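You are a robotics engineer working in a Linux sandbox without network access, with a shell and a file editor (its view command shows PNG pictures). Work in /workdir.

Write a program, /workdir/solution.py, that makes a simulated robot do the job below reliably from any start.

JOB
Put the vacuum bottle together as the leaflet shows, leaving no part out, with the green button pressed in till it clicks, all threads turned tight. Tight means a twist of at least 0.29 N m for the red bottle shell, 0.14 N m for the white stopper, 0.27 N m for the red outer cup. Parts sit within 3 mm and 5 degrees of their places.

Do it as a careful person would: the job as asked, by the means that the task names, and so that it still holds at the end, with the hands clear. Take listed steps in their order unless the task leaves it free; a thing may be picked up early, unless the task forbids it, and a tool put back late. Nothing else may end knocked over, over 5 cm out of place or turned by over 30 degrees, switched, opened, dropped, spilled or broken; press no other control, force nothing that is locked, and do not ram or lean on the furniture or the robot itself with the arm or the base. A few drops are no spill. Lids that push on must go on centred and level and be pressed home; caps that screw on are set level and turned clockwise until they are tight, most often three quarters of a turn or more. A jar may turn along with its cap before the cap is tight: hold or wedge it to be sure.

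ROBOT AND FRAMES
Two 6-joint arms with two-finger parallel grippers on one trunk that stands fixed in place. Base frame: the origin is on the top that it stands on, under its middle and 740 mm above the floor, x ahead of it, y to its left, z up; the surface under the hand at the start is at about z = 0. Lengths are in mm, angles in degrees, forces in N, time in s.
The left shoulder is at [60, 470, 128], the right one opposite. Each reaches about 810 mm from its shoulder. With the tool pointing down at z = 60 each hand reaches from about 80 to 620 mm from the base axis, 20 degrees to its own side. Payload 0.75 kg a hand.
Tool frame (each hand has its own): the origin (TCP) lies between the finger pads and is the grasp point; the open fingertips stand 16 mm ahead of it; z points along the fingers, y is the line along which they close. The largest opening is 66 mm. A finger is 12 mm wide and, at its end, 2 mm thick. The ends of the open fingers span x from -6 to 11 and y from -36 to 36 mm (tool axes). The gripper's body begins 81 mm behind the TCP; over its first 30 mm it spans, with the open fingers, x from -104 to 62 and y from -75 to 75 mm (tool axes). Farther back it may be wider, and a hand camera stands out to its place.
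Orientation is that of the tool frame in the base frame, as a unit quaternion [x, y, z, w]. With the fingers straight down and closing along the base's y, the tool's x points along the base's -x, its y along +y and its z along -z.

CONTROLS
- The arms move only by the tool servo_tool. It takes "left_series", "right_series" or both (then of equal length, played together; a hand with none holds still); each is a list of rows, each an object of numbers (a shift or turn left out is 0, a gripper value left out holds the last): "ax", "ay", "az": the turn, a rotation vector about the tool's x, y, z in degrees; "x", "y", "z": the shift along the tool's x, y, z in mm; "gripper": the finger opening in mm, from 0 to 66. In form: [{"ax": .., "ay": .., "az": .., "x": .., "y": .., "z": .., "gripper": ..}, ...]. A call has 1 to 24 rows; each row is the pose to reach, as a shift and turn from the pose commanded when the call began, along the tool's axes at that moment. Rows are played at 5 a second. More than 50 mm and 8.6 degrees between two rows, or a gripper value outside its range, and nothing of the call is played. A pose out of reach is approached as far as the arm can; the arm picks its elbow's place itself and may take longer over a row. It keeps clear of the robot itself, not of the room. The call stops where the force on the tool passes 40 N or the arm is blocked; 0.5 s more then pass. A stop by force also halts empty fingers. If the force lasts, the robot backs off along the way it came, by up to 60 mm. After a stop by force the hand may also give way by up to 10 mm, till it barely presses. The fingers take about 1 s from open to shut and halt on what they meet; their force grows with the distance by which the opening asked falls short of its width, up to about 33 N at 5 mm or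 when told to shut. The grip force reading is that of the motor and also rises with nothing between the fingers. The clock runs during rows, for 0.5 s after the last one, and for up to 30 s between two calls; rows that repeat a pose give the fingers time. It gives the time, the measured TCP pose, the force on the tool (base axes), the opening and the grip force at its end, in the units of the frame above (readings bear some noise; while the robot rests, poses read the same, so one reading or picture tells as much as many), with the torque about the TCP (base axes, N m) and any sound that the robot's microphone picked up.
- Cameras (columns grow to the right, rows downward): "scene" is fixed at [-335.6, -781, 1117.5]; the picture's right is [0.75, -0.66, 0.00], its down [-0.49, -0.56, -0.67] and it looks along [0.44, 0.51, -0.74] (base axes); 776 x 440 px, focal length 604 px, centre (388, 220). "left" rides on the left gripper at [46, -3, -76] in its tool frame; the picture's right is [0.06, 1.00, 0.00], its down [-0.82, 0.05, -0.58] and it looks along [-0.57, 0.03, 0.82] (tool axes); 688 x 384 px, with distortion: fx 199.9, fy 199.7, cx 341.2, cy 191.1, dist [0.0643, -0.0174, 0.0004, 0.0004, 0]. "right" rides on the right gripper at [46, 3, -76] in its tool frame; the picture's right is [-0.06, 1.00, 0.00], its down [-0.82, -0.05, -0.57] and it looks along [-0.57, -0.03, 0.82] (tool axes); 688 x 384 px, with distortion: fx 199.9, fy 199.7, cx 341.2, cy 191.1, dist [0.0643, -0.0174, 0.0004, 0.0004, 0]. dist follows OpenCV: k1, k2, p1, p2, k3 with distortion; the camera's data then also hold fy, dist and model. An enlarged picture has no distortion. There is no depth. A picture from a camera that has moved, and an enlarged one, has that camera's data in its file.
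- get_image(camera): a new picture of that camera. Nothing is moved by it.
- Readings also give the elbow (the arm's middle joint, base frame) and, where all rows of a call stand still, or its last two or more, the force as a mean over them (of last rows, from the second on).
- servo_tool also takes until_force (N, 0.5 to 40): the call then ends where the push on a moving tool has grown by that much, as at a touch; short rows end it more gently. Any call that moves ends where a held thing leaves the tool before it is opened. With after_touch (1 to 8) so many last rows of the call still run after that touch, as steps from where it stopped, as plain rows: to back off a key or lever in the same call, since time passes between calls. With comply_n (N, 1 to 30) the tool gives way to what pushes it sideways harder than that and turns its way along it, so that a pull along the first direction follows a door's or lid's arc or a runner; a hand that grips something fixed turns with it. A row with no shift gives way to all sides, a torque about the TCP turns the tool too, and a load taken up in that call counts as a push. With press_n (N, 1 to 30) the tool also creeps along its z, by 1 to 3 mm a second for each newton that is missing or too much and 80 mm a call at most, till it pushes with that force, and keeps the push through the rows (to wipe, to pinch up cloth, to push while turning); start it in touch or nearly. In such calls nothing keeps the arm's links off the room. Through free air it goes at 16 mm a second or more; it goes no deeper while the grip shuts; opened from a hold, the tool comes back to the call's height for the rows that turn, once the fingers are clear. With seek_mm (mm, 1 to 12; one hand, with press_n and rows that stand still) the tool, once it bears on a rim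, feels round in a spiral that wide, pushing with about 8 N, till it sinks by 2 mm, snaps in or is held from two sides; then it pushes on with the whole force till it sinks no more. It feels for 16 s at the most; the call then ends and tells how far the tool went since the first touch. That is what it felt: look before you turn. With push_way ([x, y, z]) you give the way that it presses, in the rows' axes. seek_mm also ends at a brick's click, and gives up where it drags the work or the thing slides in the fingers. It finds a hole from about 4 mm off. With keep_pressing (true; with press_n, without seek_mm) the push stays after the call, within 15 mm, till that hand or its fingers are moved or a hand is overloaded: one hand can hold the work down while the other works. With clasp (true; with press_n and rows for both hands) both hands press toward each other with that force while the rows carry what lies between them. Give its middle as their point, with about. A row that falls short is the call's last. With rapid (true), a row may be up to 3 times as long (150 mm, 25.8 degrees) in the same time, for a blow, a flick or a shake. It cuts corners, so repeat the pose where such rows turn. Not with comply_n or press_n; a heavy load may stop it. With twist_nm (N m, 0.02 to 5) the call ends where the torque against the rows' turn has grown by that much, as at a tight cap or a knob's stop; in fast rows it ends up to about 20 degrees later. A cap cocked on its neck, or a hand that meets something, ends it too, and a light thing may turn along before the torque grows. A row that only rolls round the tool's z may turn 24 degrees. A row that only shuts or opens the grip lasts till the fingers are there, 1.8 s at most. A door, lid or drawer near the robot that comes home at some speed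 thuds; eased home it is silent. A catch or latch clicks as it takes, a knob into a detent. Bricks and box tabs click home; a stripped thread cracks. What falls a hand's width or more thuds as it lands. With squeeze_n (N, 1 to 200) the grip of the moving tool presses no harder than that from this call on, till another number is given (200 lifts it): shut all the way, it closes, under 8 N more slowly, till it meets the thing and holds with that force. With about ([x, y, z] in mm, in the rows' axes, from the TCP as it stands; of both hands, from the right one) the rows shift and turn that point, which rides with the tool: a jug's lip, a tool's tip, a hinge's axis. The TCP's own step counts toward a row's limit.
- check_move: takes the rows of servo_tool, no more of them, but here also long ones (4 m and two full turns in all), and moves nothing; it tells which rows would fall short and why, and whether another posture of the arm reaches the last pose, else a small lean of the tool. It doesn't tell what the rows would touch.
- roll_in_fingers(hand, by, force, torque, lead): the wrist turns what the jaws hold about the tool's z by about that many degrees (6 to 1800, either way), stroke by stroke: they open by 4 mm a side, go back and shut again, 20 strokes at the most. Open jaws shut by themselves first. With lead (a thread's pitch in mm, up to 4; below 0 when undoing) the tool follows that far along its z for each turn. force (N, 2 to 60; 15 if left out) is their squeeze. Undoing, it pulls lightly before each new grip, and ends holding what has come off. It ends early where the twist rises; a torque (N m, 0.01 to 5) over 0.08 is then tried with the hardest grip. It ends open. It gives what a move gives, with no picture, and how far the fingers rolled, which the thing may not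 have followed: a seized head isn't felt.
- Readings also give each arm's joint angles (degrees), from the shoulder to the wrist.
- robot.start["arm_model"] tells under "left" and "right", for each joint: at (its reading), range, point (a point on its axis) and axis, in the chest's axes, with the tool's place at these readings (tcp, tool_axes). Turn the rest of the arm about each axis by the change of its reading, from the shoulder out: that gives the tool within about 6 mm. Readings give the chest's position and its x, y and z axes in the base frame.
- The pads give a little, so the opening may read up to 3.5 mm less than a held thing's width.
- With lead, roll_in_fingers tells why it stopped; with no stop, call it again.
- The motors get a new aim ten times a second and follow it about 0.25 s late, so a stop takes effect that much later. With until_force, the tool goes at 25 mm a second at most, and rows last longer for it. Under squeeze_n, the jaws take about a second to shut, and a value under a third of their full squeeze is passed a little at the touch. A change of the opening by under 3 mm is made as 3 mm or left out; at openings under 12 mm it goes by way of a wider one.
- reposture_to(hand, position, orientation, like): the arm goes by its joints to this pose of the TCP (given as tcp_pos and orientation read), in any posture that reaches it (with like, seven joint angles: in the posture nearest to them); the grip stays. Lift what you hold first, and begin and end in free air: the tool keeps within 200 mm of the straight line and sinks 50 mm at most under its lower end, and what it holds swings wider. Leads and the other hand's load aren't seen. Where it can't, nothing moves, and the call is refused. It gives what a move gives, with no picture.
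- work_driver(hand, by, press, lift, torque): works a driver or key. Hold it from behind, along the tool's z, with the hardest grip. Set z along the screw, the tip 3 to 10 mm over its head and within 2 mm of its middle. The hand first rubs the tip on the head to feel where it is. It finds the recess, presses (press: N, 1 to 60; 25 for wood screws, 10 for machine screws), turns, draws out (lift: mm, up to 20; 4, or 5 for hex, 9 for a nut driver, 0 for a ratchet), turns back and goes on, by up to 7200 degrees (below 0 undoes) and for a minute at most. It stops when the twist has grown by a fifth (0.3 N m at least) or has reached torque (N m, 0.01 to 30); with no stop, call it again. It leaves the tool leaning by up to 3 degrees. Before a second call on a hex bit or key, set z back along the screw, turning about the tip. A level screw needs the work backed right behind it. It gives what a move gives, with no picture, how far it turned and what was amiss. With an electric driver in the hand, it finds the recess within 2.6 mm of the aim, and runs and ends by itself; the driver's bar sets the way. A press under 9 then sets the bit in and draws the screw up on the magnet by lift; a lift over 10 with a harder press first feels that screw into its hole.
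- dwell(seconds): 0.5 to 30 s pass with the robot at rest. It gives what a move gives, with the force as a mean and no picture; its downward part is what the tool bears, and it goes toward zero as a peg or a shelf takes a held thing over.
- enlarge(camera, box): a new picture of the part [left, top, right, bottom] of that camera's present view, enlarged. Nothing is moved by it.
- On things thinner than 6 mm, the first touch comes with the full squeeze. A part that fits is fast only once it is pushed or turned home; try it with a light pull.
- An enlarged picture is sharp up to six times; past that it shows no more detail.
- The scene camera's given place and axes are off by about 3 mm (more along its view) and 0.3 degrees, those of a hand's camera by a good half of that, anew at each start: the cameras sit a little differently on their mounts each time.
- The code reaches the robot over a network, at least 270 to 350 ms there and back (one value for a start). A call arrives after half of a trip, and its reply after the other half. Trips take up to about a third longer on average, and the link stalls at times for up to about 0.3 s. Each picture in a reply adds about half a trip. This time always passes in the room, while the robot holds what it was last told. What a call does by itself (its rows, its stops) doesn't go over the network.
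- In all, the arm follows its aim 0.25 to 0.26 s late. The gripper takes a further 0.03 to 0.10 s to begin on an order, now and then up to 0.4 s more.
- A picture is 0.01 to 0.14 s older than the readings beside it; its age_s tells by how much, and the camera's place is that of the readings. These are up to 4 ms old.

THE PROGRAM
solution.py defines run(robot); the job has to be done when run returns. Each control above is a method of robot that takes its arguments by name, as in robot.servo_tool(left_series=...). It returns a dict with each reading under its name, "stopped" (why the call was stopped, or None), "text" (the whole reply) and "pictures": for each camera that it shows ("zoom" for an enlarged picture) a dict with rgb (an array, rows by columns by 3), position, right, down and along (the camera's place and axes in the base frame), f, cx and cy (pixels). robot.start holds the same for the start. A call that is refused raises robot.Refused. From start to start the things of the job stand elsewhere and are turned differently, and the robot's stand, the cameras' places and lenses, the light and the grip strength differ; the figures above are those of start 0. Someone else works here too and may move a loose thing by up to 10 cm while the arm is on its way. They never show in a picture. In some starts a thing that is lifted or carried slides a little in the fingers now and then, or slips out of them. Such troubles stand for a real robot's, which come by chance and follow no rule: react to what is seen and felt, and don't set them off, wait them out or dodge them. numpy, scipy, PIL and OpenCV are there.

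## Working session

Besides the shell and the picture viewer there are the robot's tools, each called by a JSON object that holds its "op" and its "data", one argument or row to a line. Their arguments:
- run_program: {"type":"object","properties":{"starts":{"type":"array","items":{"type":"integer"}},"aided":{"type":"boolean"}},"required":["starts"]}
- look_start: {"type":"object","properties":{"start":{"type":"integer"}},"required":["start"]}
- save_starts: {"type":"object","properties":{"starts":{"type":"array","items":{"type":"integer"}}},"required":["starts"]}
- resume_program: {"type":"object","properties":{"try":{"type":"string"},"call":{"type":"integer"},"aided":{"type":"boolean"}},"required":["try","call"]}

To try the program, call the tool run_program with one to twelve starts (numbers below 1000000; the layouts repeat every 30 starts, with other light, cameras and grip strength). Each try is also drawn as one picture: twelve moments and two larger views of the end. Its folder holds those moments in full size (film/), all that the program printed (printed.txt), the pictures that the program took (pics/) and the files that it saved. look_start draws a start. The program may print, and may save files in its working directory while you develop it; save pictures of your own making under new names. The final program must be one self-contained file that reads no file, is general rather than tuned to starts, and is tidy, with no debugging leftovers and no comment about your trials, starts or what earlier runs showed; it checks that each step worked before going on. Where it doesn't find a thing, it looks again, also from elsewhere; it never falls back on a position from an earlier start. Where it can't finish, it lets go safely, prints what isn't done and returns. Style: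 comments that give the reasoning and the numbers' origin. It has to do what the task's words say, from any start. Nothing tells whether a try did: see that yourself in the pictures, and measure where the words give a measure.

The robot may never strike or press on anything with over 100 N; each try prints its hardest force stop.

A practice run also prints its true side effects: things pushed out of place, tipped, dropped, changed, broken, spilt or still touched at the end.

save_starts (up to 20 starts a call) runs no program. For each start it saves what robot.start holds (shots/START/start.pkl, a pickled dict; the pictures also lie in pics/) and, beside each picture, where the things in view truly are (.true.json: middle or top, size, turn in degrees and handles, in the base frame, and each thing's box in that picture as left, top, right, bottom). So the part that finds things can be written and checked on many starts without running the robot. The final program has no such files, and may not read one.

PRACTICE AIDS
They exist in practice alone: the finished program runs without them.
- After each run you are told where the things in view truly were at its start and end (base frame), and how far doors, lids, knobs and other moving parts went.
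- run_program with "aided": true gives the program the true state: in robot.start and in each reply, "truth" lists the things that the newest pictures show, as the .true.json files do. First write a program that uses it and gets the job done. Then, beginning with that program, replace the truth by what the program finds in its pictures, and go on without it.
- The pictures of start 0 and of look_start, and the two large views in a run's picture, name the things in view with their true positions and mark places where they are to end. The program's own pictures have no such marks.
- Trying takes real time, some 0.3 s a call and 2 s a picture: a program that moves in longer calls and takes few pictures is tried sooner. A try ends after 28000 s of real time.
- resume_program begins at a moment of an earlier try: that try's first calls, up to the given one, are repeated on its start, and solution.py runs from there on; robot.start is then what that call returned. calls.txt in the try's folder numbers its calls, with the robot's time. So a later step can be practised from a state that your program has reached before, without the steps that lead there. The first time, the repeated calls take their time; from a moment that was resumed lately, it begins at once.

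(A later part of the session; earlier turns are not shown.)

```bash
cd /workdir && cat src/20_shapes.py src/30_arm.py
```

```text
# ---------------------------------------------------------------------------------------------
# Shapes. Each solid tells where rays meet it, how far points are from it and where its edges lie.

class Turned:
    """A solid of revolution about z, from its counter-clockwise (radius, height) outline."""

    MARGIN = 70  # distances are tabulated this far around the solid

    def __init__(self, outline, offset=(0, 0, 0)):
        self.outline = np.array(outline, float)
        self.offset = np.array(offset, float)
        self.sides = np.roll(self.outline, -1, 0) - self.outline
        self.normals = unit(self.sides[:, ::-1] * [1, -1])
        self.real = 2 * self.outline[:, 0] + self.sides[:, 0] > 0  # the axis is no surface
        self.table = None

    def pierce(self, eye, rays):
        """How far each ray goes until it meets the solid: every side is a piece of a cone."""
        eye = eye - self.offset
        start, side = self.outline[self.real], self.sides[self.real]
        rise = np.where(abs(side[:, 1]) < 1e-3, 1e-3, side[:, 1])
        slope = side[:, 0] / rise
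        radius, growth = start[:, 0] + slope * (eye[2] - start[:, 1]), slope * rays[:, 2:]
        a = 1 - rays[:, 2:] ** 2 - growth ** 2
        b = (rays[:, :2] @ eye[:2])[:, None] - radius * growth
        square = b * b - a * (eye[:2] @ eye[:2] - radius ** 2)
        way = (np.multiply.outer([1, -1], np.sqrt(np.maximum(square, 0))) - b) / (a + 1e-12)
        share = (eye[2] + way * rays[:, 2:] - start[:, 1]) / rise
        return np.where((square > 0) & (share >= 0) & (share <= 1) & (way > 0), way, np.inf).min((0, 2))

    def distance(self, points):
        if self.table is None:
            r, z = (self.outline.max(0) + [self.MARGIN, 2 * self.MARGIN]).astype(int)
            grid = np.stack(np.meshgrid(np.arange(2 * r), np.arange(2 * z), indexing='ij'), -1) / 2
            gap = grid[:, :, None] - [0, self.MARGIN] - self.outline[self.real]
            sides = self.sides[self.real]
            share = np.clip((gap * sides).sum(-1) / (sides ** 2).sum(-1), 0, 1)
            self.table = length(gap - share[..., None] * sides).min(-1)
            inside = np.zeros(self.table.shape, np.uint8)
            cv2.fillPoly(inside, [np.int32(np.round(2 * (self.outline[:, ::-1] + [self.MARGIN, 0])))], 1)
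            self.table[inside > 0] *= -1
        points = points - self.offset
        cells = np.int32(2 * np.c_[length(points[:, :2]), points[:, 2] + self.MARGIN] + 0.5)
        return self.table[tuple(np.clip(cells, 0, np.array(self.table.shape) - 1).T)]

    def ring(self, radius, height, step):
        outward = round_about(max(12, int(2 * np.pi * radius / step)), height)
        return self.offset + radius * outward + height * EZ, outward[:, [1, 0, 2]] * [-1, 1, 0]

    def edges(self, eye, step):
        """Points and directions on the creases, and on the lines where the sight grazes a side."""
        eye = eye - self.offset
        found = []
        for i, (corner, side, normal) in enumerate(zip(self.outline, self.sides, self.normals)):
            if corner[0] > 0 and normal @ self.normals[i - 1] < np.cos(20 * DEG):
                found.append(self.ring(*corner, step))
            count = int(length(side) / step + 0.5)
            cosine = (normal @ corner - normal[1] * eye[2]) / (normal[0] * length(eye[:2]) + 1e-9)
            if count and normal[0] > 0.05 and abs(cosine) < 1:
                for angle in np.arctan2(eye[1], eye[0]) + np.arccos(cosine) * np.array([1, -1]):
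                    plane = np.array([[np.cos(angle), np.sin(angle), 0], EZ])
                    line = corner + np.outer((np.arange(count) + 0.5) / count, side)
                    found.append((self.offset + line @ plane, np.tile(unit(side) @ plane, (count, 1))))
        return found

    def skin(self, step):
        rings = [self.ring(*(corner + share * side), step)[0]
                 for corner, side in zip(self.outline[self.real], self.sides[self.real])
                 for share in np.linspace(0, 1, int(length(side) / step) + 1, endpoint=False)]
        return np.concatenate(rings)


class Block:
    """The convex hull of some corners; lines are the pairs of corners that show as edges."""

    def __init__(self, corners, lines=()):
        self.corners = np.array(corners, float)
        self.hull = ConvexHull(self.corners)
        self.planes = np.unique(self.hull.equations.round(5), axis=0)
        self.lines = lines

    def pierce(self, eye, rays):
        height, closing = self.planes @ np.r_[eye, 1], rays @ self.planes[:, :3].T + 1e-12
        way = -height / closing
        enter = np.where(closing < 0, way, -np.inf).max(1)
        leave = np.where(closing > 0, way, np.inf).min(1)
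        return np.where((enter < leave) & (enter > 0), enter, np.inf)

    def distance(self, points):
        return (points @ self.planes[:, :3].T + self.planes[:, 3]).max(1)

    def line(self, pair, step):
        a, b = self.corners[list(pair)]
        count = int(length(b - a) / step) + 1
        return a + np.outer((np.arange(count) + 0.5) / count, b - a), np.tile(unit(b - a), (count, 1))

    def edges(self, eye, step):
        return [self.line(pair, step) for pair in self.lines]

    def skin(self, step):
        pairs = {tuple(sorted(pair)) for face in self.hull.simplices for pair in itertools.combinations(face, 2)}
        return np.concatenate([self.corners] + [self.line(pair, step)[0] for pair in sorted(pairs)])


def box(xs, ys, zs, lines=()):
    return Block(list(itertools.product(xs, ys, zs)), lines)


def rod(radius, height, offset=(0, 0, 0)):
    return Turned([(0, 0), (radius, 0), (radius, height), (0, height)], offset)


def tube(inner, outer, height, offset=(0, 0, 0)):
    return Turned([(inner, 0), (outer, 0), (outer, height), (inner, height)], offset)


class Shape:
    """Solids that move as one."""

    def __init__(self, *solids, step=12):
        self.solids = solids
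        self.skin = np.concatenate([solid.skin(step) for solid in solids])
        self.middle = (self.skin.min(0) + self.skin.max(0)) / 2
        self.reach = length(self.skin - self.middle).max() + 1

    def pierce(self, eye, rays):
        way = np.full(len(rays), np.inf)
        near = length(np.cross(rays, self.middle - eye)) < self.reach
        if near.any():
            way[near] = np.min([solid.pierce(eye, rays[near]) for solid in self.solids], 0)
        return way

    def distance(self, points):
        gap = length(points - self.middle) - self.reach
        near = gap < Turned.MARGIN
        if near.any():
            gap[near] = np.min([solid.distance(points[near]) for solid in self.solids], 0)
        return gap

    def normals(self, points):
        return unit(np.array([self.distance(points + 0.8 * a) - self.distance(points - 0.8 * a) for a in np.eye(3)]).T)

    def edges(self, eye, step):
        found = [edge for solid in self.solids for edge in solid.edges(eye, step)]
        return np.concatenate([edge[0] for edge in found]), np.concatenate([edge[1] for edge in found])


class Part(Shape):
    """A part of the bottle. Its frame lies in the middle of its underside, z along its axis."""

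    def __init__(self, colour, seat, outline, *more):
        super().__init__(Turned(outline), *more, step=8)
        self.colour = colour
        self.seat = seat  # height of its underside over that of the foot, once in place
        self.radius, self.height = np.max(outline, 0)
        self.centre = EZ * self.height / 2


# The outlines were measured in enlarged pictures of the parts; the order is the leaflet's.
PARTS = {
    'foot': Part('dark', 0, [(0, 0), (48, 0), (48, 8), (39.5, 8), (39.5, 16.8), (37.4, 20), (31.9, 20),
                             (29.9, 16.9), (29.9, 8), (0, 8)]),
    'cushion': Part('orange', 8, [(0, 0), (27, 0), (29, 1.9), (29, 24), (23.6, 24), (20.6, 19.4),
                                  (20.6, 10), (0, 10)]),
    'liner': Part('mirror', 18, [(0, 0), (18, 0), (20.2, 2), (20.2, 17), (35, 28.3), (35, 96.3), (21.2, 118.4),
                                 (21.2, 123.4), (16.4, 123.4), (16.4, 143.5), (15.2, 145), (14.3, 145),
                                 (13.2, 143), (13.2, 100), (0, 100)]),
    'gasket': Part('white', 141.4, [(18, 0), (21, 0), (21, 11), (18, 11), (16.9, 9.4), (16.9, 1.4)]),
    'shell': Part('red', 8, [(41.1, 0), (43, 0), (43, 114.6), (28.4, 136), (24.9, 136), (24.9, 160), (16.6, 160),
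                             (16.6, 171.2), (16, 172), (13.2, 172), (13.2, 157), (22, 157), (22, 138),
                             (39.7, 114), (39.7, 2)]),
    'bumper': Part('dark', 8, [(44.9, 0), (48, 0), (48, 30), (44.9, 30), (44, 27.7), (44, 0.9)]),
    'ring': Part('yellow', 143, [(26.5, 0), (31, 0), (31, 8), (26.5, 8)], tube(11, 17, 6, (44, 0, 1))),
    'strainer': Part('metal', 146, [(0, 0), (11, 0), (11.8, 0.7), (11.8, 34), (16, 34), (16, 43), (9.6, 43),
                                    (9.6, 3), (0, 3)]),
    'stopper': Part('white', 169, [(17.5, 0), (20, 0), (20, 27.3), (18.4, 29), (5.5, 29), (4.3, 26.8),
                                   (4.3, 23), (0, 23), (0, 21), (17.5, 21)]),
    'button': Part('green', 193, [(0, 0), (2.9, 0), (3.9, 0.8), (3.9, 5), (9, 5), (9, 12.7), (7.5, 14.5),
                                  (0, 14.5)]),
    'inner cup': Part('cream', 168, [(21.5, 0), (24, 0), (24, 41.8), (22, 44), (0, 44), (0, 41), (21.5, 41)]),
    'outer cup': Part('red', 151, [(26.5, 0), (29.5, 0), (29.5, 62.7), (27.6, 65), (0, 65), (0, 62), (26.5, 62)]),
}


def assembly(names):
    """Some parts in their seats as one shape in the foot's frame; its colour is that of the largest."""
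    if len(names) == 1:
        return PARTS['foot']
    largest = PARTS['shell' if 'shell' in names else 'liner' if 'liner' in names else 'foot']
    return Part(largest.colour, 0, PARTS['foot'].solids[0].outline,
                *(Turned(PARTS[name].solids[0].outline, EZ * PARTS[name].seat) for name in names if name != 'foot'))


# The work board, with its frame on the table under its middle, and the wooden nests on it.
BOARD_TOP = 8
BOARD_HALF = np.array([185, 450])
BOX_EDGES = [(a, a + bit) for a in range(8) for bit in (1, 2, 4) if not a & bit]
NESTS = Shape(tube(21, 27, 12, (-45, -170, BOARD_TOP)), tube(12.5, 17.5, 12, (85, -100, BOARD_TOP)),
              tube(5, 9, 4, (-65, -385, BOARD_TOP)))
BOARD = Shape(box((-185, 185), (-450, 450), (0, BOARD_TOP), BOX_EDGES), *NESTS.solids)

# What stands round the board, in its frame: the leaflet on its stand (which is given 80 mm of play
# to either side), the cloth and the wall.
LEAFLET = Shape(Block([(x, y, z) for y in (-290, 290) for x, z in ((194, 0), (285, 268), (300, 268), (395, 0))]))
CLOTH = Shape(Block(list(itertools.product((-175, 45), (-640, -475), (0, 8)))
                    + list(itertools.product((-160, 25), (-630, -530), (60,)))))
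WALL = Shape(box((-900, 900), (680, 900), (0, 1200)), step=500)
# The mast rises from the base's origin, leans back to a knee and carries a head.
MAST = Shape(rod(50, 80), box((-185, -135), (-25, 25), (570, 740)), box((-150, -65), (-65, 65), (635, 745)),
             Block([(x + lean, y, z) for x in (-25, 25) for y in (-25, 25) for lean, z in ((10, 50), (-162, 572))]),
             step=100)
# ---------------------------------------------------------------------------------------------
# The arms. Joints: yaw, shoulder, elbow, roll, pitch, spin. The lengths are those of arm_model.

SIDES = ('left', 'right')
SHOULDER = {'left': np.array([60., 470, 128]), 'right': np.array([60., -470, 128])}
READING_SIGN = {'left': np.array([-1, 1, 1, -1, 1, -1]), 'right': np.ones(6)}
JOINT_AXES = np.array([EZ, EY, EY, EZ, EY, EZ])
LINKS = np.array([[0, 0, 0], [59.55, 0, 300], [0, 0, 300], [0, 0, 0], [0, 0, 0], [0, 0, 199.8]])
UPPER_LENGTH, FORE_LENGTH, KINK = length(LINKS[1]), length(LINKS[2]), np.arctan2(LINKS[1, 0], LINKS[1, 2])
# The joints' ranges less a reserve; the pitch also keeps off 0, where roll and spin fall together.
LOWEST = np.array([-150, -100, 19, -165, 14, -168]) * DEG
HIGHEST = np.array([150, 67, 170, 165, 121, 168]) * DEG
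FULL_OPENING = 66


def other(side):
    return SIDES[side == 'left']


def chain(side, joints):
    """The frames of the six links, each at its joint, and of the tool."""
    pose, frames = shift(SHOULDER[side]), []
    for axis, angle, link in zip(JOINT_AXES, joints, LINKS):
        frames.append(pose @ turn(axis * angle))
        pose = frames[-1] @ shift(link)
    return frames + [pose]


def tool_pose(side, joints):
    return chain(side, joints)[-1]


def joint_twists(side, joints, point=np.zeros(3)):
    """The tool's twist about a point of the room for each joint."""
    frames = np.array(chain(side, joints)[:6])
    axes = np.einsum('nij,nj->ni', frames[:, :3, :3], JOINT_AXES)
    return np.c_[np.cross(axes, point - frames[:, :3, 3]), axes].T


def wrist_place(joints):
    """How far the wrist is out from the yaw axis, and how high over the shoulder."""
    angles = np.array([joints[1] + KINK, joints[1] + joints[2]])
    return np.array([np.sin(angles), np.cos(angles)]) @ [UPPER_LENGTH, FORE_LENGTH]


def bend_for(radius, height):
    """Shoulder and elbow for a place of the wrist, with the elbow up; out of reach the arm is stretched."""
    cosine = (radius ** 2 + height ** 2 - UPPER_LENGTH ** 2 - FORE_LENGTH ** 2) / (2 * UPPER_LENGTH * FORE_LENGTH)
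    bend = np.arccos(np.clip(cosine, -1, 1))
    ahead = np.arctan2(FORE_LENGTH * np.sin(bend), UPPER_LENGTH + FORE_LENGTH * np.cos(bend))
    return np.arctan2(radius, height) - ahead - KINK, bend + KINK


def with_wrist_at(joints, radius, height):
    """The posture with the wrist as near another place as is easy, and the hand leaning about as before."""
    shoulder, elbow = bend_for(np.clip(radius, 110, np.sqrt(570 ** 2 - height ** 2)), height)
    pitch = joints[4] - (shoulder + elbow - joints[1] - joints[2]) * np.cos(joints[3])
    return np.clip([joints[0], shoulder, elbow, joints[3], pitch, joints[5]], LOWEST, HIGHEST)


def joints_for(side, pose):
    wrist = carry(pose, -LINKS[5]) - SHOULDER[side]
    yaw, (shoulder, elbow) = np.arctan2(wrist[1], wrist[0]), bend_for(length(wrist[:2]), wrist[2])
    m = turn(-EY * (shoulder + elbow)) @ turn(-EZ * yaw) @ pose
    return np.array([yaw, shoulder, elbow, np.arctan2(m[1, 2], m[0, 2]), np.arccos(np.clip(m[2, 2], -1, 1)),
                     np.arctan2(m[2, 1], -m[2, 0])])


def leeway(joints):
    """The least angle by which any joint stays inside its range. The wrist also has to keep 60 mm off
    the yaw axis, where a pose of the hand no longer tells the yaw."""
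    return min((joints - LOWEST).min(), (HIGHEST - joints).min(), (wrist_place(joints)[0] - 60) / FORE_LENGTH)


# A finger, with y = 0 at the inside of its tip: a wedge whose inner face flares by 6 degrees. The
# first five corners span the three edges that the hand's camera sees against the background.
FINGER_CORNERS = np.array([(17.83, 22.75, -30), (8.58, 2.62, 16), (8.13, 0, 16), (-0.95, 0, 16), (-19.45, 5.21, -35),
                           (-0.95, 2.6, 16), (20, 5.2, -35), (-19, 22.7, -30)])
FINGER_ROOT = np.array(list(itertools.product((-28, 28), (6.5, 26), (-43, -56)))
                       + list(itertools.product((-19, 19), (6, 25), (-33, -75))))
FINGERS = {sign: Shape(Block(FINGER_CORNERS * [1, sign, 1], [(0, 1), (2, 3), (3, 4)]),
                       Block(FINGER_ROOT * [1, sign, 1]), step=9) for sign in (1, -1)}
FINGERTIP = np.array([3.6, 0, 16])
PAD = np.array([2.5, 0, 13])  # where the fingers bear on what they hold
# Rail, camera, bracket and motors, in the tool's frame.
PALM = Shape(box((-21, 21), (-77, 77), (-100, -73)), box((20, 62), (-12, 12), (-95, -78)),
             box((-106, -25), (-23, 23), (-137, -90)), box((-38, 38), (-38, 38), (-200, -100)), step=16)
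PEDESTAL = Shape(rod(75, 170, (0, 0, -128)), rod(120, 25, (0, 0, -128)), step=100)
UPPER_ARM = Shape(rod(45, 300), rod(62, 90, (35, 0, 250)), step=40)
FOREARM = Shape(rod(28, 300), rod(42, 140, (0, 0, 190)), rod(50, 90), step=30)


def hand_pieces(pose, opening):
    return [(PALM, pose)] + [(FINGERS[sign], pose @ shift(EY * sign * opening / 2)) for sign in (1, -1)]


def arm_pieces(side, joints, opening):
    frames = chain(side, joints)
    return [(UPPER_ARM, frames[1]), (FOREARM, frames[2])] + hand_pieces(frames[6], opening)


def skin_of(pieces):
    return np.concatenate([carry(pose, shape.skin) for shape, pose in pieces])


def clearance(points, pieces):
    """The least distance from any of the points to any of the pieces."""
    low, high = points.min(0), points.max(0)
    gap = float(Turned.MARGIN)
    for shape, pose in pieces:
        middle = carry(pose, shape.middle)
        if length(middle - np.clip(middle, low, high)) - shape.reach < gap:
            gap = min(gap, shape.distance(carry(inverse(pose), points)).min())
    return gap
```

```bash
cd /workdir && cat src/68_search.py && cat dev/hooks.py && cat dev/notes.py
```

```text
# ---------------------------------------------------------------------------------------------
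# Finding things whose place is unknown: colour proposes, and a fit of the edges decides.

TABLE_LOW, TABLE_HIGH = np.array([-400, -660]), np.array([330, 590])  # in the board's frame


def floor_grid(low, high, step):
    xs, ys = (np.arange(a, b, step) for a, b in zip(low, high))
    return np.stack(np.meshgrid(xs, ys, [0.], indexing='ij'), -1)[:, :, 0]


def white_balance(view, pose):
    """The gain that makes the brown in front of the robot, which is the board, look like WOOD."""
    pixels = view.project(carry(inverse(pose), floor_grid((180, -500), (540, 550), 6))).reshape(-1, 2)
    colours = view.rgb[view.cells(pixels[view.contains(pixels)])].astype(float)
    brown = colours[(unit(colours) @ unit(WOOD) > np.cos(6.5 * DEG)) & (length(colours) > 50)]
    return WOOD / np.median(brown, 0) if len(brown) > 50 else np.ones(3)


def board_place(view, pose):
    """Where a rectangle of the board's size covers the most wood and the least table."""
    grid = floor_grid((0, -800), (750, 900), 5) + EZ * BOARD_TOP
    cover = cv2.blur(view.evidence('wood', view.project(carry(inverse(pose), grid))),
                     (2 * BOARD_HALF[::-1] // 5).tolist(), borderType=cv2.BORDER_CONSTANT)
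    return grid[np.unravel_index(cover.argmax(), cover.shape)] * [1, 1, 0]


def at_rest(name, tilt, heading=0):
    """A part's pose on the level z = 0, tilted toward a heading, with its centre over the origin."""
    part = PARTS[name]
    pose = turn(EZ * heading) @ turn(EY * tilt) @ shift(-part.centre)
    return shift(-EZ * carry(pose, part.skin)[:, 2].min()) @ pose


def rests(name):
    """The ways in which a part can lie still, in groups of equal height."""
    if name == 'ring':
        return [[at_rest(name, 0, heading) for heading in ALL_ROUND]]
    groups = [[at_rest(name, 0)]]
    if name != 'foot':
        groups.append([at_rest(name, np.pi / 2, heading) for heading in ALL_ROUND])
    if name not in ('foot', 'gasket', 'bumper'):  # these rings are the same either way up
        groups.append([at_rest(name, np.pi)])
    return groups


class Sighting:
    """A part fitted to a view, from a guess of how it rests."""

    def __init__(self, search, name, guess, doubt):
        view, part = search.view, search.parts[name]
        self.name, self.part, self.guess, self.doubt = name, part, guess, doubt
        rotation = np.kron(np.eye(2), search.into[:3, :3])
        self.match = match = Match(view, lambda pose: [(part, pose)], part.centre, search.into @ guess,
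                                   rotation @ doubt @ rotation.T, search.screens)
        self.likely, self.merit = False, -np.inf
        if match.quality < 0.4 or match.share < 0.6:
            return
        self.pose = inverse(search.into) @ match.pose
        self.points = silhouette(view, part, match.pose)[0]
        pixels = view.project(self.points)
        self.tint = search.evidence(name, pixels).sum() / (len(pixels) + 3)
        # A fit to a piece of something larger has more of the same colour all round it.
        self.halo = view.evidence(part.colour, match.edges.surround(4)).clip(0).mean() * (part.colour != 'mirror')
        self.score = match.quality + 0.4 * self.tint - 0.5 * self.halo
        self.likely = self.tint > 0.1 and self.score > 0.7
        # The light comes from above, so the faces that look up are the bright ones: that tells the
        # closed end of a cup from the open one.
        upward = part.normals(carry(inverse(match.pose), self.points)) @ self.pose[2, :3]
        moments = np.cov(upward, view.log[view.cells(pixels)].mean(1))
        self.shading = moments[0, 1] / np.sqrt((moments[0, 0] + 0.02) * (moments[1, 1] + 0.003))
        standing = guess[2, 2] > 0.7  # as things mostly do; another way of resting has to fit better
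        self.merit = match.merit + 4 * np.sqrt(len(match.edges)) * (0.3 * self.shading + 0.15 * standing)

    def clashes(self, rival):
        """Whether two sightings claim the same room or the same pixels."""
        shared = 1 - unhidden(3 * self.points, [(rival.part, rival.match.pose)]).mean()
        return shared > 0.4 or clearance(carry(self.pose, self.part.skin), [(rival.part, rival.pose)]) < -4


def without_clashes(sightings):
    kept = []
    for sighting in sightings:
        if not any(sighting.clashes(k) or k.clashes(sighting) for k in kept):
            kept.append(sighting)
    return kept


class Search:
    """Looks for parts in one view, among the pixels that nothing known accounts for."""

    def __init__(self, belief, view, without=()):
        self.view, self.board = view, belief.locate('board')
        self.parts = {**PARTS, 'foot': assembly(belief.stack())}
        self.into = inverse(belief.locate(view.camera))
        self.screens = belief.screens(view.camera, without)
        pixels = np.mgrid[2:view.size[1]:4, 2:view.size[0]:4][::-1]
        rays = view.rays(pixels.reshape(2, -1).T)
        board = self.into @ self.board
        points = rays * (board[:3, 3] @ board[:3, 2] / np.minimum(rays @ board[:3, 2], -1e-3))[:, None]
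        spots = carry(inverse(board), points)[:, :2]
        known = [piece for piece in self.screens if piece[0] is not NESTS] + [(LEAFLET, board)]
        fresh = ((spots > TABLE_LOW) & (spots < TABLE_HIGH)).all(1) & unhidden(points, known)
        # The cloth is white with yellow stripes, so only the pale parts are not looked for there.
        self.fresh = [cv2.erode(np.uint8(mask).reshape(pixels.shape[1:]), np.ones((3, 3)))
                      for mask in (fresh & unhidden(points, [(CLOTH, board)]), fresh)]

    def evidence(self, name, pixels):
        colour = self.parts[name].colour
        fresh = self.fresh[colour in ('red', 'orange', 'green', 'dark')]
        cells = tuple(np.minimum(cells // 4, size - 1) for cells, size in zip(self.view.cells(pixels), fresh.shape))
        evidence = self.view.evidence(colour, pixels)
        return np.where(fresh[cells], evidence, np.minimum(evidence, 0))

    def patches(self, name, height, least=0.08):
        """The middles of the best patches of a part's colour, taken to lie at some height."""
        part = self.parts[name]
        grid = carry(self.board, floor_grid(TABLE_LOW, TABLE_HIGH, 4)) + EZ * height
        size = int(part.radius / 2) | 1
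        cover = cv2.blur(self.evidence(name, self.view.project(carry(self.into, grid))).clip(0), (size, size))
        cover = cv2.blur(cover, (size // 2 | 1,) * 2)
        for _ in range(4):
            best = np.unravel_index(cover.argmax(), cover.shape)
            if cover[best] < least:
                return
            yield grid[best]
            cover[length(grid - grid[best]) < 1.2 * part.reach + 10] = 0

    def slide(self, name, pose):
        """Slides a pose over the table to where it covers the most of its colour: (cover, share, pose)."""
        part = self.parts[name]
        points, area = silhouette(self.view, part, self.into @ pose)
        offset, cover = np.zeros(3), 0
        for step in (part.reach / 5, part.reach / 18):
            offsets = offset + floor_grid((-4, -4), (5, 5), 1).reshape(-1, 3) * step
            covers = self.evidence(name, self.view.project(points + (offsets @ self.into[:3, :3].T)[:, None])).sum(1)
            offset, cover = offsets[covers.argmax()], covers.max()
        return cover * area, cover / (len(points) + 1), shift(offset) @ pose

    def bedded(self, name, pose):
        """Sets a pose down along the line of sight, and tells how far from level it may rest."""
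        part = self.parts[name]
        low = carry(inverse(self.board) @ pose, part.skin)
        low = low[low[:, 2] < low[:, 2].min() + 9] * [1, 1, 0] + EZ * (BOARD_TOP + 2)
        inside = (BOARD_HALF - abs(low[:, :2])).min(1)
        uneven = inside.min() < 3 and inside.max() > -10 or NESTS.distance(low).min() < 3
        sight = carry(pose, part.middle) - inverse(self.into)[:3, 3]
        drop = BOARD_TOP if inside.max() < 0 else 2 * (inside.min() < 0)
        tilt = 0.4 if abs(pose[2, 2]) > 0.9 and (not uneven or name == 'liner') else 12 if uneven else 4
        play = 3 + part.reach / 10
        return (shift(sight * drop / abs(sight[2])) @ pose,
                spread((play, play, 3.5 if tilt > 4 else tilt / 4 + 0.4), (tilt, tilt, 10)))

    def on_table(self, name):
        """The likely sightings of a loose part, one for each patch of its colour."""
        found = []
        for group in rests(name):
            for spot in self.patches(name, BOARD_TOP + carry(group[0], self.parts[name].middle)[2]):
                tries = [self.slide(name, shift((*spot[:2], BOARD_TOP)) @ pose) for pose in group]
                for _, share, pose in sorted(tries, key=lambda t: -t[0])[:3]:
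                    if share > 0.1:
                        found.append(Sighting(self, name, *self.bedded(name, pose)))
        return without_clashes(sorted((s for s in found if s.likely), key=lambda s: -s.merit))

    def best(self, names):
        """Sightings that agree with each other, the surest and largest first."""
        found = [sighting for name in names for sighting in self.on_table(name)]
        return without_clashes(sorted(found, key=lambda s: -s.score * s.part.reach ** 0.2))
# ======================= development hooks =======================
import pickle, time, json, base64, zlib
np.set_printoptions(precision=2, suppress=True, linewidth=220)
TRUE_NAMES = dict(zip(PARTS, ['bottle foot','orange cushion','bottle liner','white gasket','red bottle shell','grey bumper ring','yellow carrying ring','tea strainer','white stopper','green pouring button','cream inner cup','red outer cup']))
class Dev:
    f = None; calls = 0; data = []; truth = {}; fresh = {}; t = 0; marks = []; snap = True
def log(*a):
    if Dev.f is None: Dev.f = open('log.txt', 'w', buffering=1)
    print(f'[{Dev.calls} {Dev.t:.0f}s]', *[f'{x:.2f}' if isinstance(x, float) else np.array(x) if isinstance(x, tuple) and x and isinstance(x[0], float) else x for x in a], file=Dev.f)
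def _wrap(cls, name):
    def deco(fn):
        old = getattr(cls, name)
        setattr(cls, name, lambda self, *a, **k: fn(old, self, *a, **k))
    return deco
@_wrap(Arms, 'call')
def _(old, self, control, **k):
    try: r = old(self, control, **k)
    except Exception as e:
        Dev.calls += 1; log('REFUSED', control, e); raise
    Dev.calls += 1; Dev.t = r.get('time', Dev.t)
    if 'truth' in r and r.get('pictures'):
        Dev.fresh = {t['name']: t for t in r['truth']}; Dev.truth.update(Dev.fresh)
    Dev.data.append(dict(n=Dev.calls, control=control, args=k, aim=dict(self.aim), q=dict(self.belief.joints), err=self.belief.offsets.copy(),
                         r={a: b for a, b in r.items() if a != 'pictures'}))
    extra = [l for l in r['text'].split('\n') if not l.startswith(('left', 'right', 'chest', 'time')) and l.strip()]
    if control != 'enlarge':
        side = k.get('hand') or ('left' if 'left_series' in k else 'right')
        log('  .', control[:5], side[0], len(k.get(side + '_series', [])), 'tcp', self.belief.locate(side)[:3, 3].round(1), 'lag', (self.aim[side] - self.belief.joints[side]) / DEG,
            'F', r[side + '_force'], 'M', r[side + '_wrist_torque'], 'w', r[side + '_width'], r[side + '_finger_force'], r['stopped'] or '', ' | '.join(extra)[:400])
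    return r
def true_error(belief, name):
    t = Dev.fresh.get(TRUE_NAMES.get(name))
    if not t or not belief.knows(name): return ''
    T = belief.locate(name); c = carry(T, PARTS[name].middle if name == 'ring' else PARTS[name].centre)
    return f"err{(c - t['centre']).round(1)} tilt {angle_between(T[:3, 2], EZ) / DEG:.1f}/{t['tilt']}"
@_wrap(Belief, 'match')
def _(old, self, view, name, *a, **k):
    m = old(self, view, name, *a, **k); m.name = name; m.taken = False
    if m.quality:
        m.jump = twist_between(self.relative(name, view.camera), m.pose, self.pivot(name)); Dev.marks.append(m)
    return m
@_wrap(Belief, 'accept')
def _(old, self, view, name, m):
    m.taken = True; old(self, view, name, m)
def draw(view, marks, path):
    im = np.ascontiguousarray(cv2.resize((255 * (view.rgb / 255.) ** .75).astype(np.uint8), None, fx=1.25, fy=1.25, interpolation=cv2.INTER_CUBIC)[..., ::-1])
    for m in marks:
        for u, s in zip(view.project(m.edges.points), m.support):
            cv2.circle(im, tuple((((u + .5) * 1.25 - .5) * 16).astype(int)), 13, ((255, 255, 0) if s > .4 else (255, 90, 0)) if m.taken else (255, 0, 255), -1, cv2.LINE_AA, 4)
    cv2.putText(im, path.split('.')[0], (4, 16), 0, .55, (0, 255, 255), 1, cv2.LINE_AA)
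    cv2.imwrite(path, im, [cv2.IMWRITE_JPEG_QUALITY, 88])
def state_of(b):
    return dict(offsets=b.offsets.copy(), covariance=b.covariance.copy(), joints=dict(b.joints), opening=dict(b.opening), bodies={n: (o.parent, o.pose, o.known) for n, o in b.bodies.items()})
def restore(b, s):
    b.offsets, b.covariance, b.joints, b.opening = s['offsets'].copy(), s['covariance'].copy(), dict(s['joints']), dict(s['opening'])
    for n, (p, T, *k) in s['bodies'].items(): b.bodies[n].parent, b.bodies[n].pose, b.bodies[n].known = p, T, (k or [True])[0]
@_wrap(Eyes, 'update')
def _(old, self, view, *a, **k):
    Dev.marks = []
    if Dev.snap: pickle.dump(dict(state=state_of(self.belief), camera=view.camera, truth=Dev.fresh), open(f's{Dev.calls:03d}.pkl', 'wb'))
    out = old(self, view, *a, **k)
    log('LOOK', view.camera, f'f{view.focal:.0f}')
    for m in Dev.marks:
        log('     ', '+' if m.taken else '-', f'{m.name:10s} q{m.quality:.2f} vis{m.share:.2f} n{len(m.edges)} sur{m.surprise:.1f} jump', m.jump[:3].round(1), (m.jump[3:] / DEG).round(1), true_error(self.belief, m.name))
    for side in SIDES:
        if view.camera.startswith(side): log('      joints', self.belief.offsets[self.belief.errors[side]] / DEG)
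    draw(view, Dev.marks, f'v{Dev.calls:03d}.jpg')
    return out
def true_pose(name):
    t = Dev.truth[TRUE_NAMES[name]]; P = PARTS[name]
    T = turn(EZ * t['yaw'] * DEG) @ turn(EY * (t['tilt'] * DEG if t['tilt'] in (90, 180) else 0))
    return shift(np.array(t['centre'])) @ T @ shift(-(P.middle if name == 'ring' else P.centre))
def checkpoint(job, tag):
    a = job.arms
    pickle.dump(dict(state=state_of(job.belief), mounts=job.belief.mounts, aim=a.aim, bias=a.bias, adrift=a.adrift, calls=Dev.calls, truth=Dev.truth,
                     lenses={c: (v.focal, v.centre, v.size) for c, v in job.eyes.lenses.items()}, gains={c: v.gain for c, v in job.eyes.lenses.items()},
                     job={k: v for k, v in vars(job).items() if k not in ('belief', 'arms', 'eyes', 'planner', 'grips')}), open(f'ck_{tag}.pkl', 'wb'))
    return ''
def resumed(robot):
    c = pickle.loads(zlib.decompress(base64.b64decode(RESUME)))
    robot.start['pictures'] = {k: dict(rgb=np.zeros((s[1], s[0], 3), np.uint8), f=f, cx=m[0] + .5, cy=m[1] + .5, position=[0, 0, 0], right=EX, down=EY, along=EZ) for k, (f, m, s) in c['lenses'].items()}
    for side in SIDES:
        q = c['state']['joints'][side]
        robot.start.setdefault(side + '_joint angles', list(np.insert(q / DEG * READING_SIGN[side], 2, 0))); robot.start.setdefault(side + '_tcp_pos', tool_pose(side, q)[:3, 3]); robot.start.setdefault(side + '_width', 0)
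    job = Job(robot); a = job.arms
    restore(job.belief, c['state']); job.belief.mounts = c['mounts']; a.aim, a.bias, a.adrift = c['aim'], c['bias'], c['adrift']
    for k, g in c['gains'].items(): job.eyes.lenses[k].gain = g
    vars(job).update(c['job']); Dev.calls = c['calls']; Dev.truth = c['truth']
    return job
def experiment(job):
    job.assemble(); job.leave(); print('left', list(PARTS)[len(job.done):])
_run = run
def run(robot):
    if 'truth' in robot.start: Dev.truth = {t['name']: t for t in robot.start['truth']}
    t0 = time.process_time()
    try: experiment(resumed(robot)) if 'RESUME' in globals() else _run(robot)
    except Exception:
        import traceback; log(traceback.format_exc()); print(traceback.format_exc()[-200:])
    finally:
        log('END cpu', time.process_time() - t0); pickle.dump(Dev.data, open('data.pkl', 'wb'))
"""notes.py RUN: unusual lines in the robot's replies"""
import pickle,glob,sys,re,numpy as np
np.set_printoptions(precision=0,suppress=True,linewidth=200)
for d in sorted(glob.glob(f'/workdir/runs/{int(sys.argv[1]):03d}_*')):
    for x in pickle.load(open(d+'/data.pkl','rb')):
        if x['control']=='enlarge': continue
        side=x['args'].get('hand') or ('left' if 'left_series' in x['args'] else 'right')
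        L=[l for l in x['r']['text'].split('\n') if not l.startswith(('left_','right_','chest','time','stops so','hardest press')) and l.strip() and 'joints allow' not in l and 'heard: snap' not in l]
        L=[re.sub(r'; the commanded pose is now the measured one|, approached as far as the arm can|stopped in |\(1 is at the shoulder\)','',l) for l in L]
        if L and not (len(sys.argv)>2 and not re.search(sys.argv[2],' '.join(L))): print(d.split('start')[1],x['n'],x['control'][:4],np.degrees(x['q'][side]),' | '.join(L)[:190])
```

```bash
cd /workdir && for d in runs/030_*; do echo "== $d"; grep -n -E "PRESS gasket|SEATED\? gasket" $d/log.txt | cut -c1-140; awk '/PRESS gasket/{f=1} /SEATED\? gasket|SETBACK/{f=0} f && /PUSH/{print}' $d/log.txt | cut -c1-110 | awk '{printf "%s/%s ", $3, $5} END{print ""}'; done
```

```text
== runs/030_start60
619:[148 261s] PRESS gasket 0.19 ('right',) (0,)
686:[172 308s] SEATED? gasket 0.51 -0.02 0.82
PUSH/sunk PUSH/sunk PUSH/sunk PUSH/sunk PUSH/sunk PUSH/sunk PUSH/sunk PUSH/sunk PUSH/sunk 
== runs/030_start61
656:[167 290s] PRESS gasket 0.59 ('left',) (-15,)
736:[190 328s] SEATED? gasket 1.01 11.25 10.31
743:[192 335s] PRESS gasket 0.59 ('left',) (-15,)
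802:[210 365s] SEATED? gasket 1.13 0.77 1.15
PUSH/sunk PUSH/sunk PUSH/sunk PUSH/sunk PUSH/sunk PUSH/sunk PUSH/sunk PUSH/sunk PUSH/sunk PUSH/sunk PUSH/sunk PUSH/sunk PUSH/sunk PUSH/sunk 
== runs/030_start62
690:[165 285s] PRESS gasket 0.25 ('right',) (0,)
761:[193 331s] SEATED? gasket 0.58 -0.11 0.69
PUSH/sunk PUSH/sunk PUSH/sunk PUSH/sunk PUSH/sunk PUSH/sunk PUSH/sunk PUSH/sunk PUSH/sunk PUSH/sunk PUSH/sunk 
== runs/030_start65
659:[157 257s] PRESS gasket 0.03 ('left',) (0,)
728:[181 296s] SEATED? gasket 0.75 0.32 0.85
PUSH/sunk PUSH/sunk PUSH/sunk PUSH/sunk PUSH/sunk PUSH/sunk PUSH/sunk PUSH/sunk PUSH/sunk PUSH/sunk PUSH/sunk PUSH/sunk PUSH/sunk 
== runs/030_start68
574:[139 232s] PRESS gasket 0.27 ('right',) (0,)
642:[163 276s] SEATED? gasket 0.51 0.01 0.90
PUSH/sunk PUSH/sunk PUSH/sunk PUSH/sunk PUSH/sunk PUSH/sunk PUSH/sunk PUSH/sunk 
== runs/030_start70
735:[182 298s] PRESS gasket 0.35 ('right',) (0,)
798:[203 335s] SEATED? gasket 0.60 0.25 0.63
PUSH/sunk PUSH/sunk PUSH/sunk PUSH/sunk PUSH/sunk PUSH/sunk PUSH/sunk PUSH/sunk 
== runs/030_start72
646:[151 267s] PRESS gasket 0.05 ('left',) (0,)
706:[170 299s] SEATED? gasket 1.54 -0.30 0.69
PUSH/sunk PUSH/sunk PUSH/sunk PUSH/sunk PUSH/sunk PUSH/sunk PUSH/sunk PUSH/sunk PUSH/sunk 
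== runs/030_start73
943:[228 436s] PRESS gasket 0.59 ('left',) (-15,)
1032:[252 476s] SEATED? gasket 1.50 11.49 12.99
1039:[254 484s] PRESS gasket 0.59 ('left',) (-15,)
1106:[277 522s] SEATED? gasket 0.99 0.26 0.98
PUSH/sunk PUSH/sunk PUSH/sunk PUSH/sunk PUSH/sunk PUSH/sunk PUSH/sunk PUSH/sunk PUSH/sunk PUSH/sunk PUSH/sunk PUSH/sunk PUSH/sunk PUSH/sunk 
== runs/030_start79
730:[176 298s] PRESS gasket 0.25 ('right',) (0,)
793:[199 337s] SEATED? gasket 0.55 0.21 0.88
PUSH/sunk PUSH/sunk PUSH/sunk PUSH/sunk PUSH/sunk PUSH/sunk PUSH/sunk PUSH/sunk PUSH/sunk PUSH/sunk 
== runs/030_start82
554:[137 228s] PRESS gasket 0.30 ('right',) (0,)
624:[163 276s] SEATED? gasket 0.62 -0.11 0.89
PUSH/sunk PUSH/sunk PUSH/sunk PUSH/sunk PUSH/sunk PUSH/sunk PUSH/sunk PUSH/sunk PUSH/sunk 
== runs/030_start84
1040:[225 391s] PRESS gasket 0.59 ('right',) (-15,)
1453:[310 573s] PRESS gasket 0.59 ('right',) (-15,)
1679:[357 654s] PRESS gasket 0.59 ('right',) (-15,)
1889:[394 722s] PRESS gasket 0.59 ('right',) (-15,)
PUSH/sunk PUSH/sunk PUSH/sunk PUSH/sunk PUSH/sunk PUSH/sunk PUSH/sunk PUSH/sunk PUSH/sunk PUSH/sunk PUSH/sunk PUSH/sunk 
== runs/030_start85
615:[153 256s] PRESS gasket 0.19 ('right',) (0,)
686:[179 300s] SEATED? gasket 0.73 -0.38 1.00
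PUSH/sunk PUSH/sunk PUSH/sunk PUSH/sunk PUSH/sunk PUSH/sunk PUSH/sunk PUSH/sunk PUSH/sunk PUSH/sunk 
```

```bash
cd /workdir && for s in 60 62 65 68 70 72 79 82 85 61; do d=runs/030_start$s; echo "== $s" $(awk '/PRESS gasket/{f=1} /SEATED\? gasket|SETBACK/{f=0} f && /PUSH/{print}' $d/log.txt | sed -E 's/.*PUSH ([0-9]+) sunk ([-0-9.]+) off \[ *([-0-9.]+) +([-0-9.]+) *\] F \[[^,]*, [^,]*, ([-0-9.]+)\].*/\1:\2(\5)/'); done; grep PUSH runs/030_start60/log.txt | head -12
```

```text
== 60 4:2.79(8.0) 4:4.18(12.6) 9:8.78(12.3) 9:12.37(12.4) 9:14.99(17.1) 9:14.98(17.1) 14:15.09(21.6) 19:15.18(24.0) 24:15.28(27.2)
== 62 4:2.01(6.0) 4:4.28(10.2) 4:7.47(10.3) 4:10.87(9.9) 4:14.65(9.8) 4:16.42(11.3) 4:16.40(12.3) 9:16.10(13.9) 14:16.22(17.3) 19:16.31(24.1) 24:16.41(28.2)
== 65 4:1.74(6.3) 4:2.56(9.8) 9:4.36(15.4) 9:6.00(15.9) 9:7.80(15.3) 9:10.01(15.5) 9:11.82(14.6) 9:13.65(15.4) 9:14.45(15.6) 14:16.55(18.9) 14:16.55(19.3) 19:16.62(28.2) 24:16.64(28.7)
== 68 4:5.81(8.4) 4:11.54(7.8) 4:16.08(12.2) 4:16.08(13.0) 9:16.29(16.2) 14:16.43(21.5) 19:16.43(27.9) 24:16.43(28.8)
== 70 4:4.54(8.2) 4:11.27(8.4) 4:16.57(11.6) 4:16.54(12.4) 9:16.66(17.7) 14:16.66(22.0) 19:16.64(26.9) 24:16.97(29.5)
== 72 4:3.64(7.9) 4:3.62(13.8) 9:7.74(13.4) 9:11.70(14.1) 9:16.30(14.6) 9:16.45(15.4) 14:16.52(20.3) 19:16.56(21.8) 24:16.69(29.4)
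== 79 4:1.33(7.8) 4:1.42(9.2) 9:4.70(15.2) 9:9.23(15.6) 9:13.79(14.4) 9:16.27(16.2) 9:16.27(15.3) 14:16.28(20.4) 19:16.39(24.4) 24:16.49(30.6)
== 82 4:2.57(11.8) 4:4.23(12.4) 4:4.29(15.2) 9:4.38(16.3) 14:11.48(15.5) 14:16.63(19.5) 14:16.61(22.2) 19:16.67(27.4) 24:16.67(32.6)
== 85 4:3.30(10.4) 4:3.64(13.2) 9:5.30(13.9) 9:7.74(13.2) 9:12.51(13.9) 9:16.07(14.5) 9:16.16(15.1) 14:16.25(18.8) 19:16.26(23.8) 24:16.34(30.6)
== 61 4:3.61(5.8) 4:4.22(12.6) 9:4.93(14.5) 14:5.12(21.3) 19:5.34(24.7) 24:5.53(28.8) 4:-0.41(7.5) 9:0.08(15.5) 14:0.76(22.0) 19:1.65(26.9) 24:3.14(30.9) 24:6.39(27.2) 24:10.95(29.3) 24:11.05(33.0)
[158 284s] PUSH 4 sunk 2.79 off [-0.67 -0.17] F [-2.4, -4.0, 8.0] None
[159 286s] PUSH 4 sunk 4.18 off [0.12 0.83] F [2.1, 2.6, 12.6] None
[160 287s] PUSH 9 sunk 8.78 off [-0.39 -0.23] F [0.5, 1.5, 12.3] None
[161 288s] PUSH 9 sunk 12.37 off [-0.36  0.  ] F [0.7, 1.3, 12.4] None
[162 290s] PUSH 9 sunk 14.99 off [-0.26  0.18] F [1.5, 2.6, 17.1] None
[163 291s] PUSH 9 sunk 14.98 off [-0.27  0.27] F [1.3, 2.6, 17.1] None
[164 293s] PUSH 14 sunk 15.09 off [-0.46 -0.23] F [2.3, 3.2, 21.6] None
[165 294s] PUSH 19 sunk 15.18 off [-0.96 -0.65] F [-0.5, -0.3, 24.0] None
[166 296s] PUSH 24 sunk 15.28 off [-1.06 -0.95] F [0.1, -1.0, 27.2] None
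```

```bash
cd /workdir && grep -v -E "^\[[0-9]+ [0-9]+s\]   \.|joints|SINK|PUSH|MISS" runs/035_start84/log.txt | awk '/GONE liner/{c++} c>=1{print}' | head -70 | cut -c1-170
```

```text
[307 548s] GONE liner foot 0.65 -0.68
[307 548s] LOOK left camera f673
[307 548s]       - left       q0.82 vis0.12 n20 sur0.2 jump [ 0.  -0.  -0.1] [ 0. -0.  0.] 
[307 548s]       + board      q0.83 vis0.50 n160 sur0.5 jump [ 0.1  0.  -0.1] [-0.  -0.1 -0.1] 
[307 548s]       - liner      q0.09 vis0.68 n354 sur0.8 jump [-0.2  0.6 -0.4] [ 0.1  0.3 -0.1] 
[307 548s]       + bumper     q0.86 vis0.97 n372 sur0.3 jump [-0.1 -0.   0.2] [ 0. -1.  0.] err[-1.4 -4.7 -0.1] tilt 0.3/0
[307 548s]       + inner cup  q0.90 vis0.21 n40 sur0.8 jump [-0.1 -0.2 -0.1] [-0. -0. -0.] err[ 1.8 -5.2  0.5] tilt 0.3/0
[307 548s]       + outer cup  q0.79 vis0.87 n117 sur0.3 jump [-0.1 -0.1  0.1] [ 0.  -0.6  0.1] err[-2.9 -5.8 -0.4] tilt 0.3/0
[307 548s]       + strainer   q0.65 vis0.97 n110 sur0.6 jump [-0.2 -0.   0. ] [ 0.1 -0.4  0.1] err[-0.  -5.9 -0.6] tilt 0.7/0
[307 548s]       + button     q0.71 vis1.00 n79 sur0.3 jump [-0.1 -0.  -0.1] [ 0.2 -0.1 -0.1] err[-3.6 -4.1  0.5] tilt 0.5/0
[307 548s]       - liner      q0.13 vis0.70 n361 sur3.9 jump [-29.8  -0.3   2.4] [-3.  -7.1  5. ] 
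[307 548s] SETBACK gasket it is not seen on the bottle
[309 556s] STEP gasket 5 
[310 556s] LOOK scene camera f1486
[310 556s]       + board      q0.91 vis0.50 n213 sur0.1 jump [0. 0. 0.] [ 0. -0. -0.] 
[310 556s]       + shell      q0.71 vis1.00 n289 sur0.1 jump [-0.   0.   0.1] [ 0.1 -0.   0. ] err[ 3.6 -4.   0.1] tilt 89.7/90
[310 556s]       + bumper     q0.76 vis0.92 n271 sur0.1 jump [-0.  0.  0.] [ 0.  -0.3 -0.4] err[-1.4 -4.7 -0.1] tilt 0.3/0
[310 556s]       + ring       q0.83 vis0.75 n119 sur0.1 jump [-0. -0.  0.] [ 0.  0. -0.] err[ 4.4 -5.6  0.9] tilt 0.5/0
[310 556s]       + inner cup  q0.85 vis1.00 n102 sur0.0 jump [-0. -0. -0.] [ 0.  -0.2 -0.2] err[ 1.8 -5.2  0.5] tilt 0.3/0
[310 556s]       + strainer   q0.76 vis1.00 n76 sur0.0 jump [-0.  0.  0.] [-0. -0.  0.] err[-0.  -5.9 -0.6] tilt 0.7/0
[310 556s]       + stopper    q0.70 vis1.00 n104 sur0.1 jump [-0. -0.  0.] [ 0. -0.  0.] err[ 3.2  0.1 -0.7] tilt 0.5/0
[311 556s] LOOK scene camera f3636
[311 556s]       - board      q0.86 vis0.11 n47 sur0.2 jump [-0. -0.  0.] [ 0.  0. -0.] 
[311 556s]       - shell      q0.65 vis0.08 n41 sur0.2 jump [ 0.  0. -0.] [-0.  0. -0.] err[ 3.6 -4.   0.1] tilt 89.7/90
[311 556s]       + inner cup  q0.81 vis1.00 n249 sur0.1 jump [-0.   0.  -0.2] [-0.  -0.9 -1.1] err[ 1.8 -5.2  0.5] tilt 0.3/0
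[311 556s] FOUND foot scene camera 0.71 160.32
[312 556s] LOOK scene camera f1164
[312 556s]       + board      q0.87 vis0.43 n182 sur0.1 jump [ 0.  0. -0.] [ 0. -0. -0.] 
[312 556s]       - liner      q0.34 vis0.10 n20 sur0.5 jump [-0.   0.2 -0.1] [0.1 2.3 2.8] err[ 89.1 610.2  26.3] tilt 1.3/0
[312 556s]       + bumper     q0.63 vis1.00 n227 sur0.1 jump [-0. -0.  0.] [ 0.  -0.1 -0.2] err[-1.4 -4.7 -0.1] tilt 0.3/0
[312 556s]       + outer cup  q0.80 vis0.85 n106 sur0.0 jump [ 0. -0. -0.] [ 0.  -0.2 -0.2] err[-2.9 -5.8 -0.4] tilt 0.3/0
[312 556s]       + foot       q0.82 vis0.70 n193 sur0.1 jump [-0.1  0.1  0. ] [-0.1 -0.2 -0. ] 
[312 556s]       - cushion    q0.50 vis0.24 n28 sur0.7 jump [-0.1  0.1 -0. ] [-0.   0.8  0.7] err[ 3.9 -3.1 -0.2] tilt 1.5/0
[312 556s]       + strainer   q0.80 vis1.00 n65 sur0.1 jump [-0.  0.  0.] [-0.  0.  0.] err[-0.1 -5.9 -0.6] tilt 0.7/0
[313 556s] LOOK scene camera f1847
[313 556s]       + board      q0.94 vis0.31 n132 sur0.2 jump [-0. -0.  0.] [ 0. -0.  0.] 
[313 556s]       + shell      q0.71 vis0.88 n313 sur0.1 jump [-0.   0.   0.1] [ 0.3 -0.1  0.1] err[ 3.5 -4.   0.1] tilt 89.7/90
[313 556s]       - liner      q0.17 vis0.88 n293 sur1.9 jump [0.9 0.1 0. ] [ 0.1 -1.5 -0.8] err[ 89.1 610.2  26.3] tilt 1.3/0
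[313 556s]       - foot       q0.64 vis0.03 n15 sur0.7 jump [ 0.   0.2 -0. ] [-0.2  0.5  0.5] 
[313 556s]       + ring       q0.84 vis1.00 n196 sur0.1 jump [-0.   0.  -0.1] [-0.1  0.  -0. ] err[ 4.4 -5.7  0.9] tilt 0.5/0
[313 556s]       + inner cup  q0.87 vis0.97 n121 sur0.0 jump [-0.  0. -0.] [ 0.  -0.3 -0.3] err[ 1.7 -5.2  0.5] tilt 0.3/0
[313 556s]       + stopper    q0.77 vis1.00 n120 sur0.0 jump [ 0.  0. -0.] [0.  0.  0.1] err[ 3.2  0.1 -0.7] tilt 0.5/0
[313 556s]       - liner      q0.12 vis0.89 n295 sur1.3 jump [ 3.8 -5.1  3.3] [ 0.3  0.7 -2. ] err[ 89.1 610.2  26.3] tilt 1.3/0
[313 556s] LOOKOUT right 30 ['gasket']
[315 565s] ORIENT right False [0.73 0.72 0.72 0.72 0.72]
[315 565s] LOOK right camera f190
[315 565s]       + right      q0.89 vis1.00 n133 sur0.2 jump [ 0.   0.  -0.1] [ 0. -0. -0.] 
[315 565s]       + board      q0.87 vis0.57 n184 sur0.3 jump [-0.5 -1.3  0.5] [ 0.2 -0.1  0. ] 
[315 565s]       - liner      q0.21 vis0.71 n80 sur0.3 jump [ 0.   0.3 -0.2] [ 0.   1.7 -1.3] err[ 88.9 610.1  26.4] tilt 1.3/0
[315 565s]       + shell      q0.76 vis0.38 n41 sur0.2 jump [-0.   0.1 -0.1] [ 0. -0. -0.] err[ 3.6 -4.   0.1] tilt 89.7/90
[315 565s]       - bumper     q0.41 vis1.00 n140 sur0.1 jump [ 0.1 -0.2  0.3] [-0.   0.3 -0.2] err[-1.4 -4.7 -0.1] tilt 0.3/0
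[315 565s]       + outer cup  q0.77 vis1.00 n74 sur0.2 jump [-0.   0.2 -0.2] [-0.1  0.5 -0.4] err[-3.  -5.8 -0.4] tilt 0.3/0
[315 565s]       + foot       q0.72 vis0.71 n116 sur0.6 jump [ 0.2  0.5 -0.4] [ 0.   0.2 -0.1] 
[315 565s]       + cushion    q0.56 vis0.25 n28 sur0.6 jump [-0.  -0.1 -0.3] [-0.1 -0.4  0.3] err[ 3.8 -3.2 -0.1] tilt 1.5/0
[315 565s]       + strainer   q0.59 vis1.00 n65 sur0.3 jump [0.1 0.  0. ] [ 0.  0. -0.] err[-0.1 -5.9 -0.6] tilt 0.7/0
[315 565s]       - bumper     q0.57 vis1.00 n139 sur2.2 jump [-0.9 -1.3 -0.5] [-5.6  0.2  3.8] err[-1.4 -4.7 -0.1] tilt 0.3/0
[316 565s] ORIENT right False [0.34 0.26 0.26 0.28 0.32]
[316 565s] LOOK right camera f1226
[316 565s]       - right      q0.74 vis0.09 n15 sur0.3 jump [-0. -0. -0.] [ 0.   0.1 -0. ] 
[316 565s]       - liner      q0.14 vis0.53 n292 sur0.9 jump [-0.5  0.7 -1.1] [-0.3 -1.9  1.7] err[ 89.  610.2  26.4] tilt 1.3/0
[316 565s]       + shell      q0.81 vis0.30 n148 sur1.5 jump [ 0.  -0.4 -0. ] [-0.2 -0.1 -0.1] err[ 3.6 -4.   0.1] tilt 89.8/90
[316 565s]       - foot       q0.63 vis0.02 n16 sur1.5 jump [-0.1 -0.4  0.1] [ 0.5 -0.8  0.6] 
[316 565s]       - liner      q0.19 vis0.69 n380 sur1.5 jump [-6.3 -7.3 -9.7] [-0.6 -0.4  0.6] err[ 89.  610.2  26.4] tilt 1.3/0
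[316 565s] ON STACK? gasket 0
[316 565s] LOOKOUT right 0 ['gasket']
[318 570s] ORIENT right False [0.7  0.69 0.69 0.69 0.69]
[318 570s] LOOK right camera f190
[318 570s]       + right      q0.95 vis1.00 n133 sur0.2 jump [ 0.  0. -0.] [0. 0. 0.] 
[318 570s]       + board      q0.78 vis0.53 n178 sur0.9 jump [-1.7 -1.  -0.8] [ 0.1 -0.1 -0. ] 
[318 570s]       + outer cup  q0.78 vis1.00 n73 sur0.9 jump [0.5 0.1 0.1] [-0.1  0.3 -0.2] err[-3.2 -5.8 -0.4] tilt 0.3/0
```

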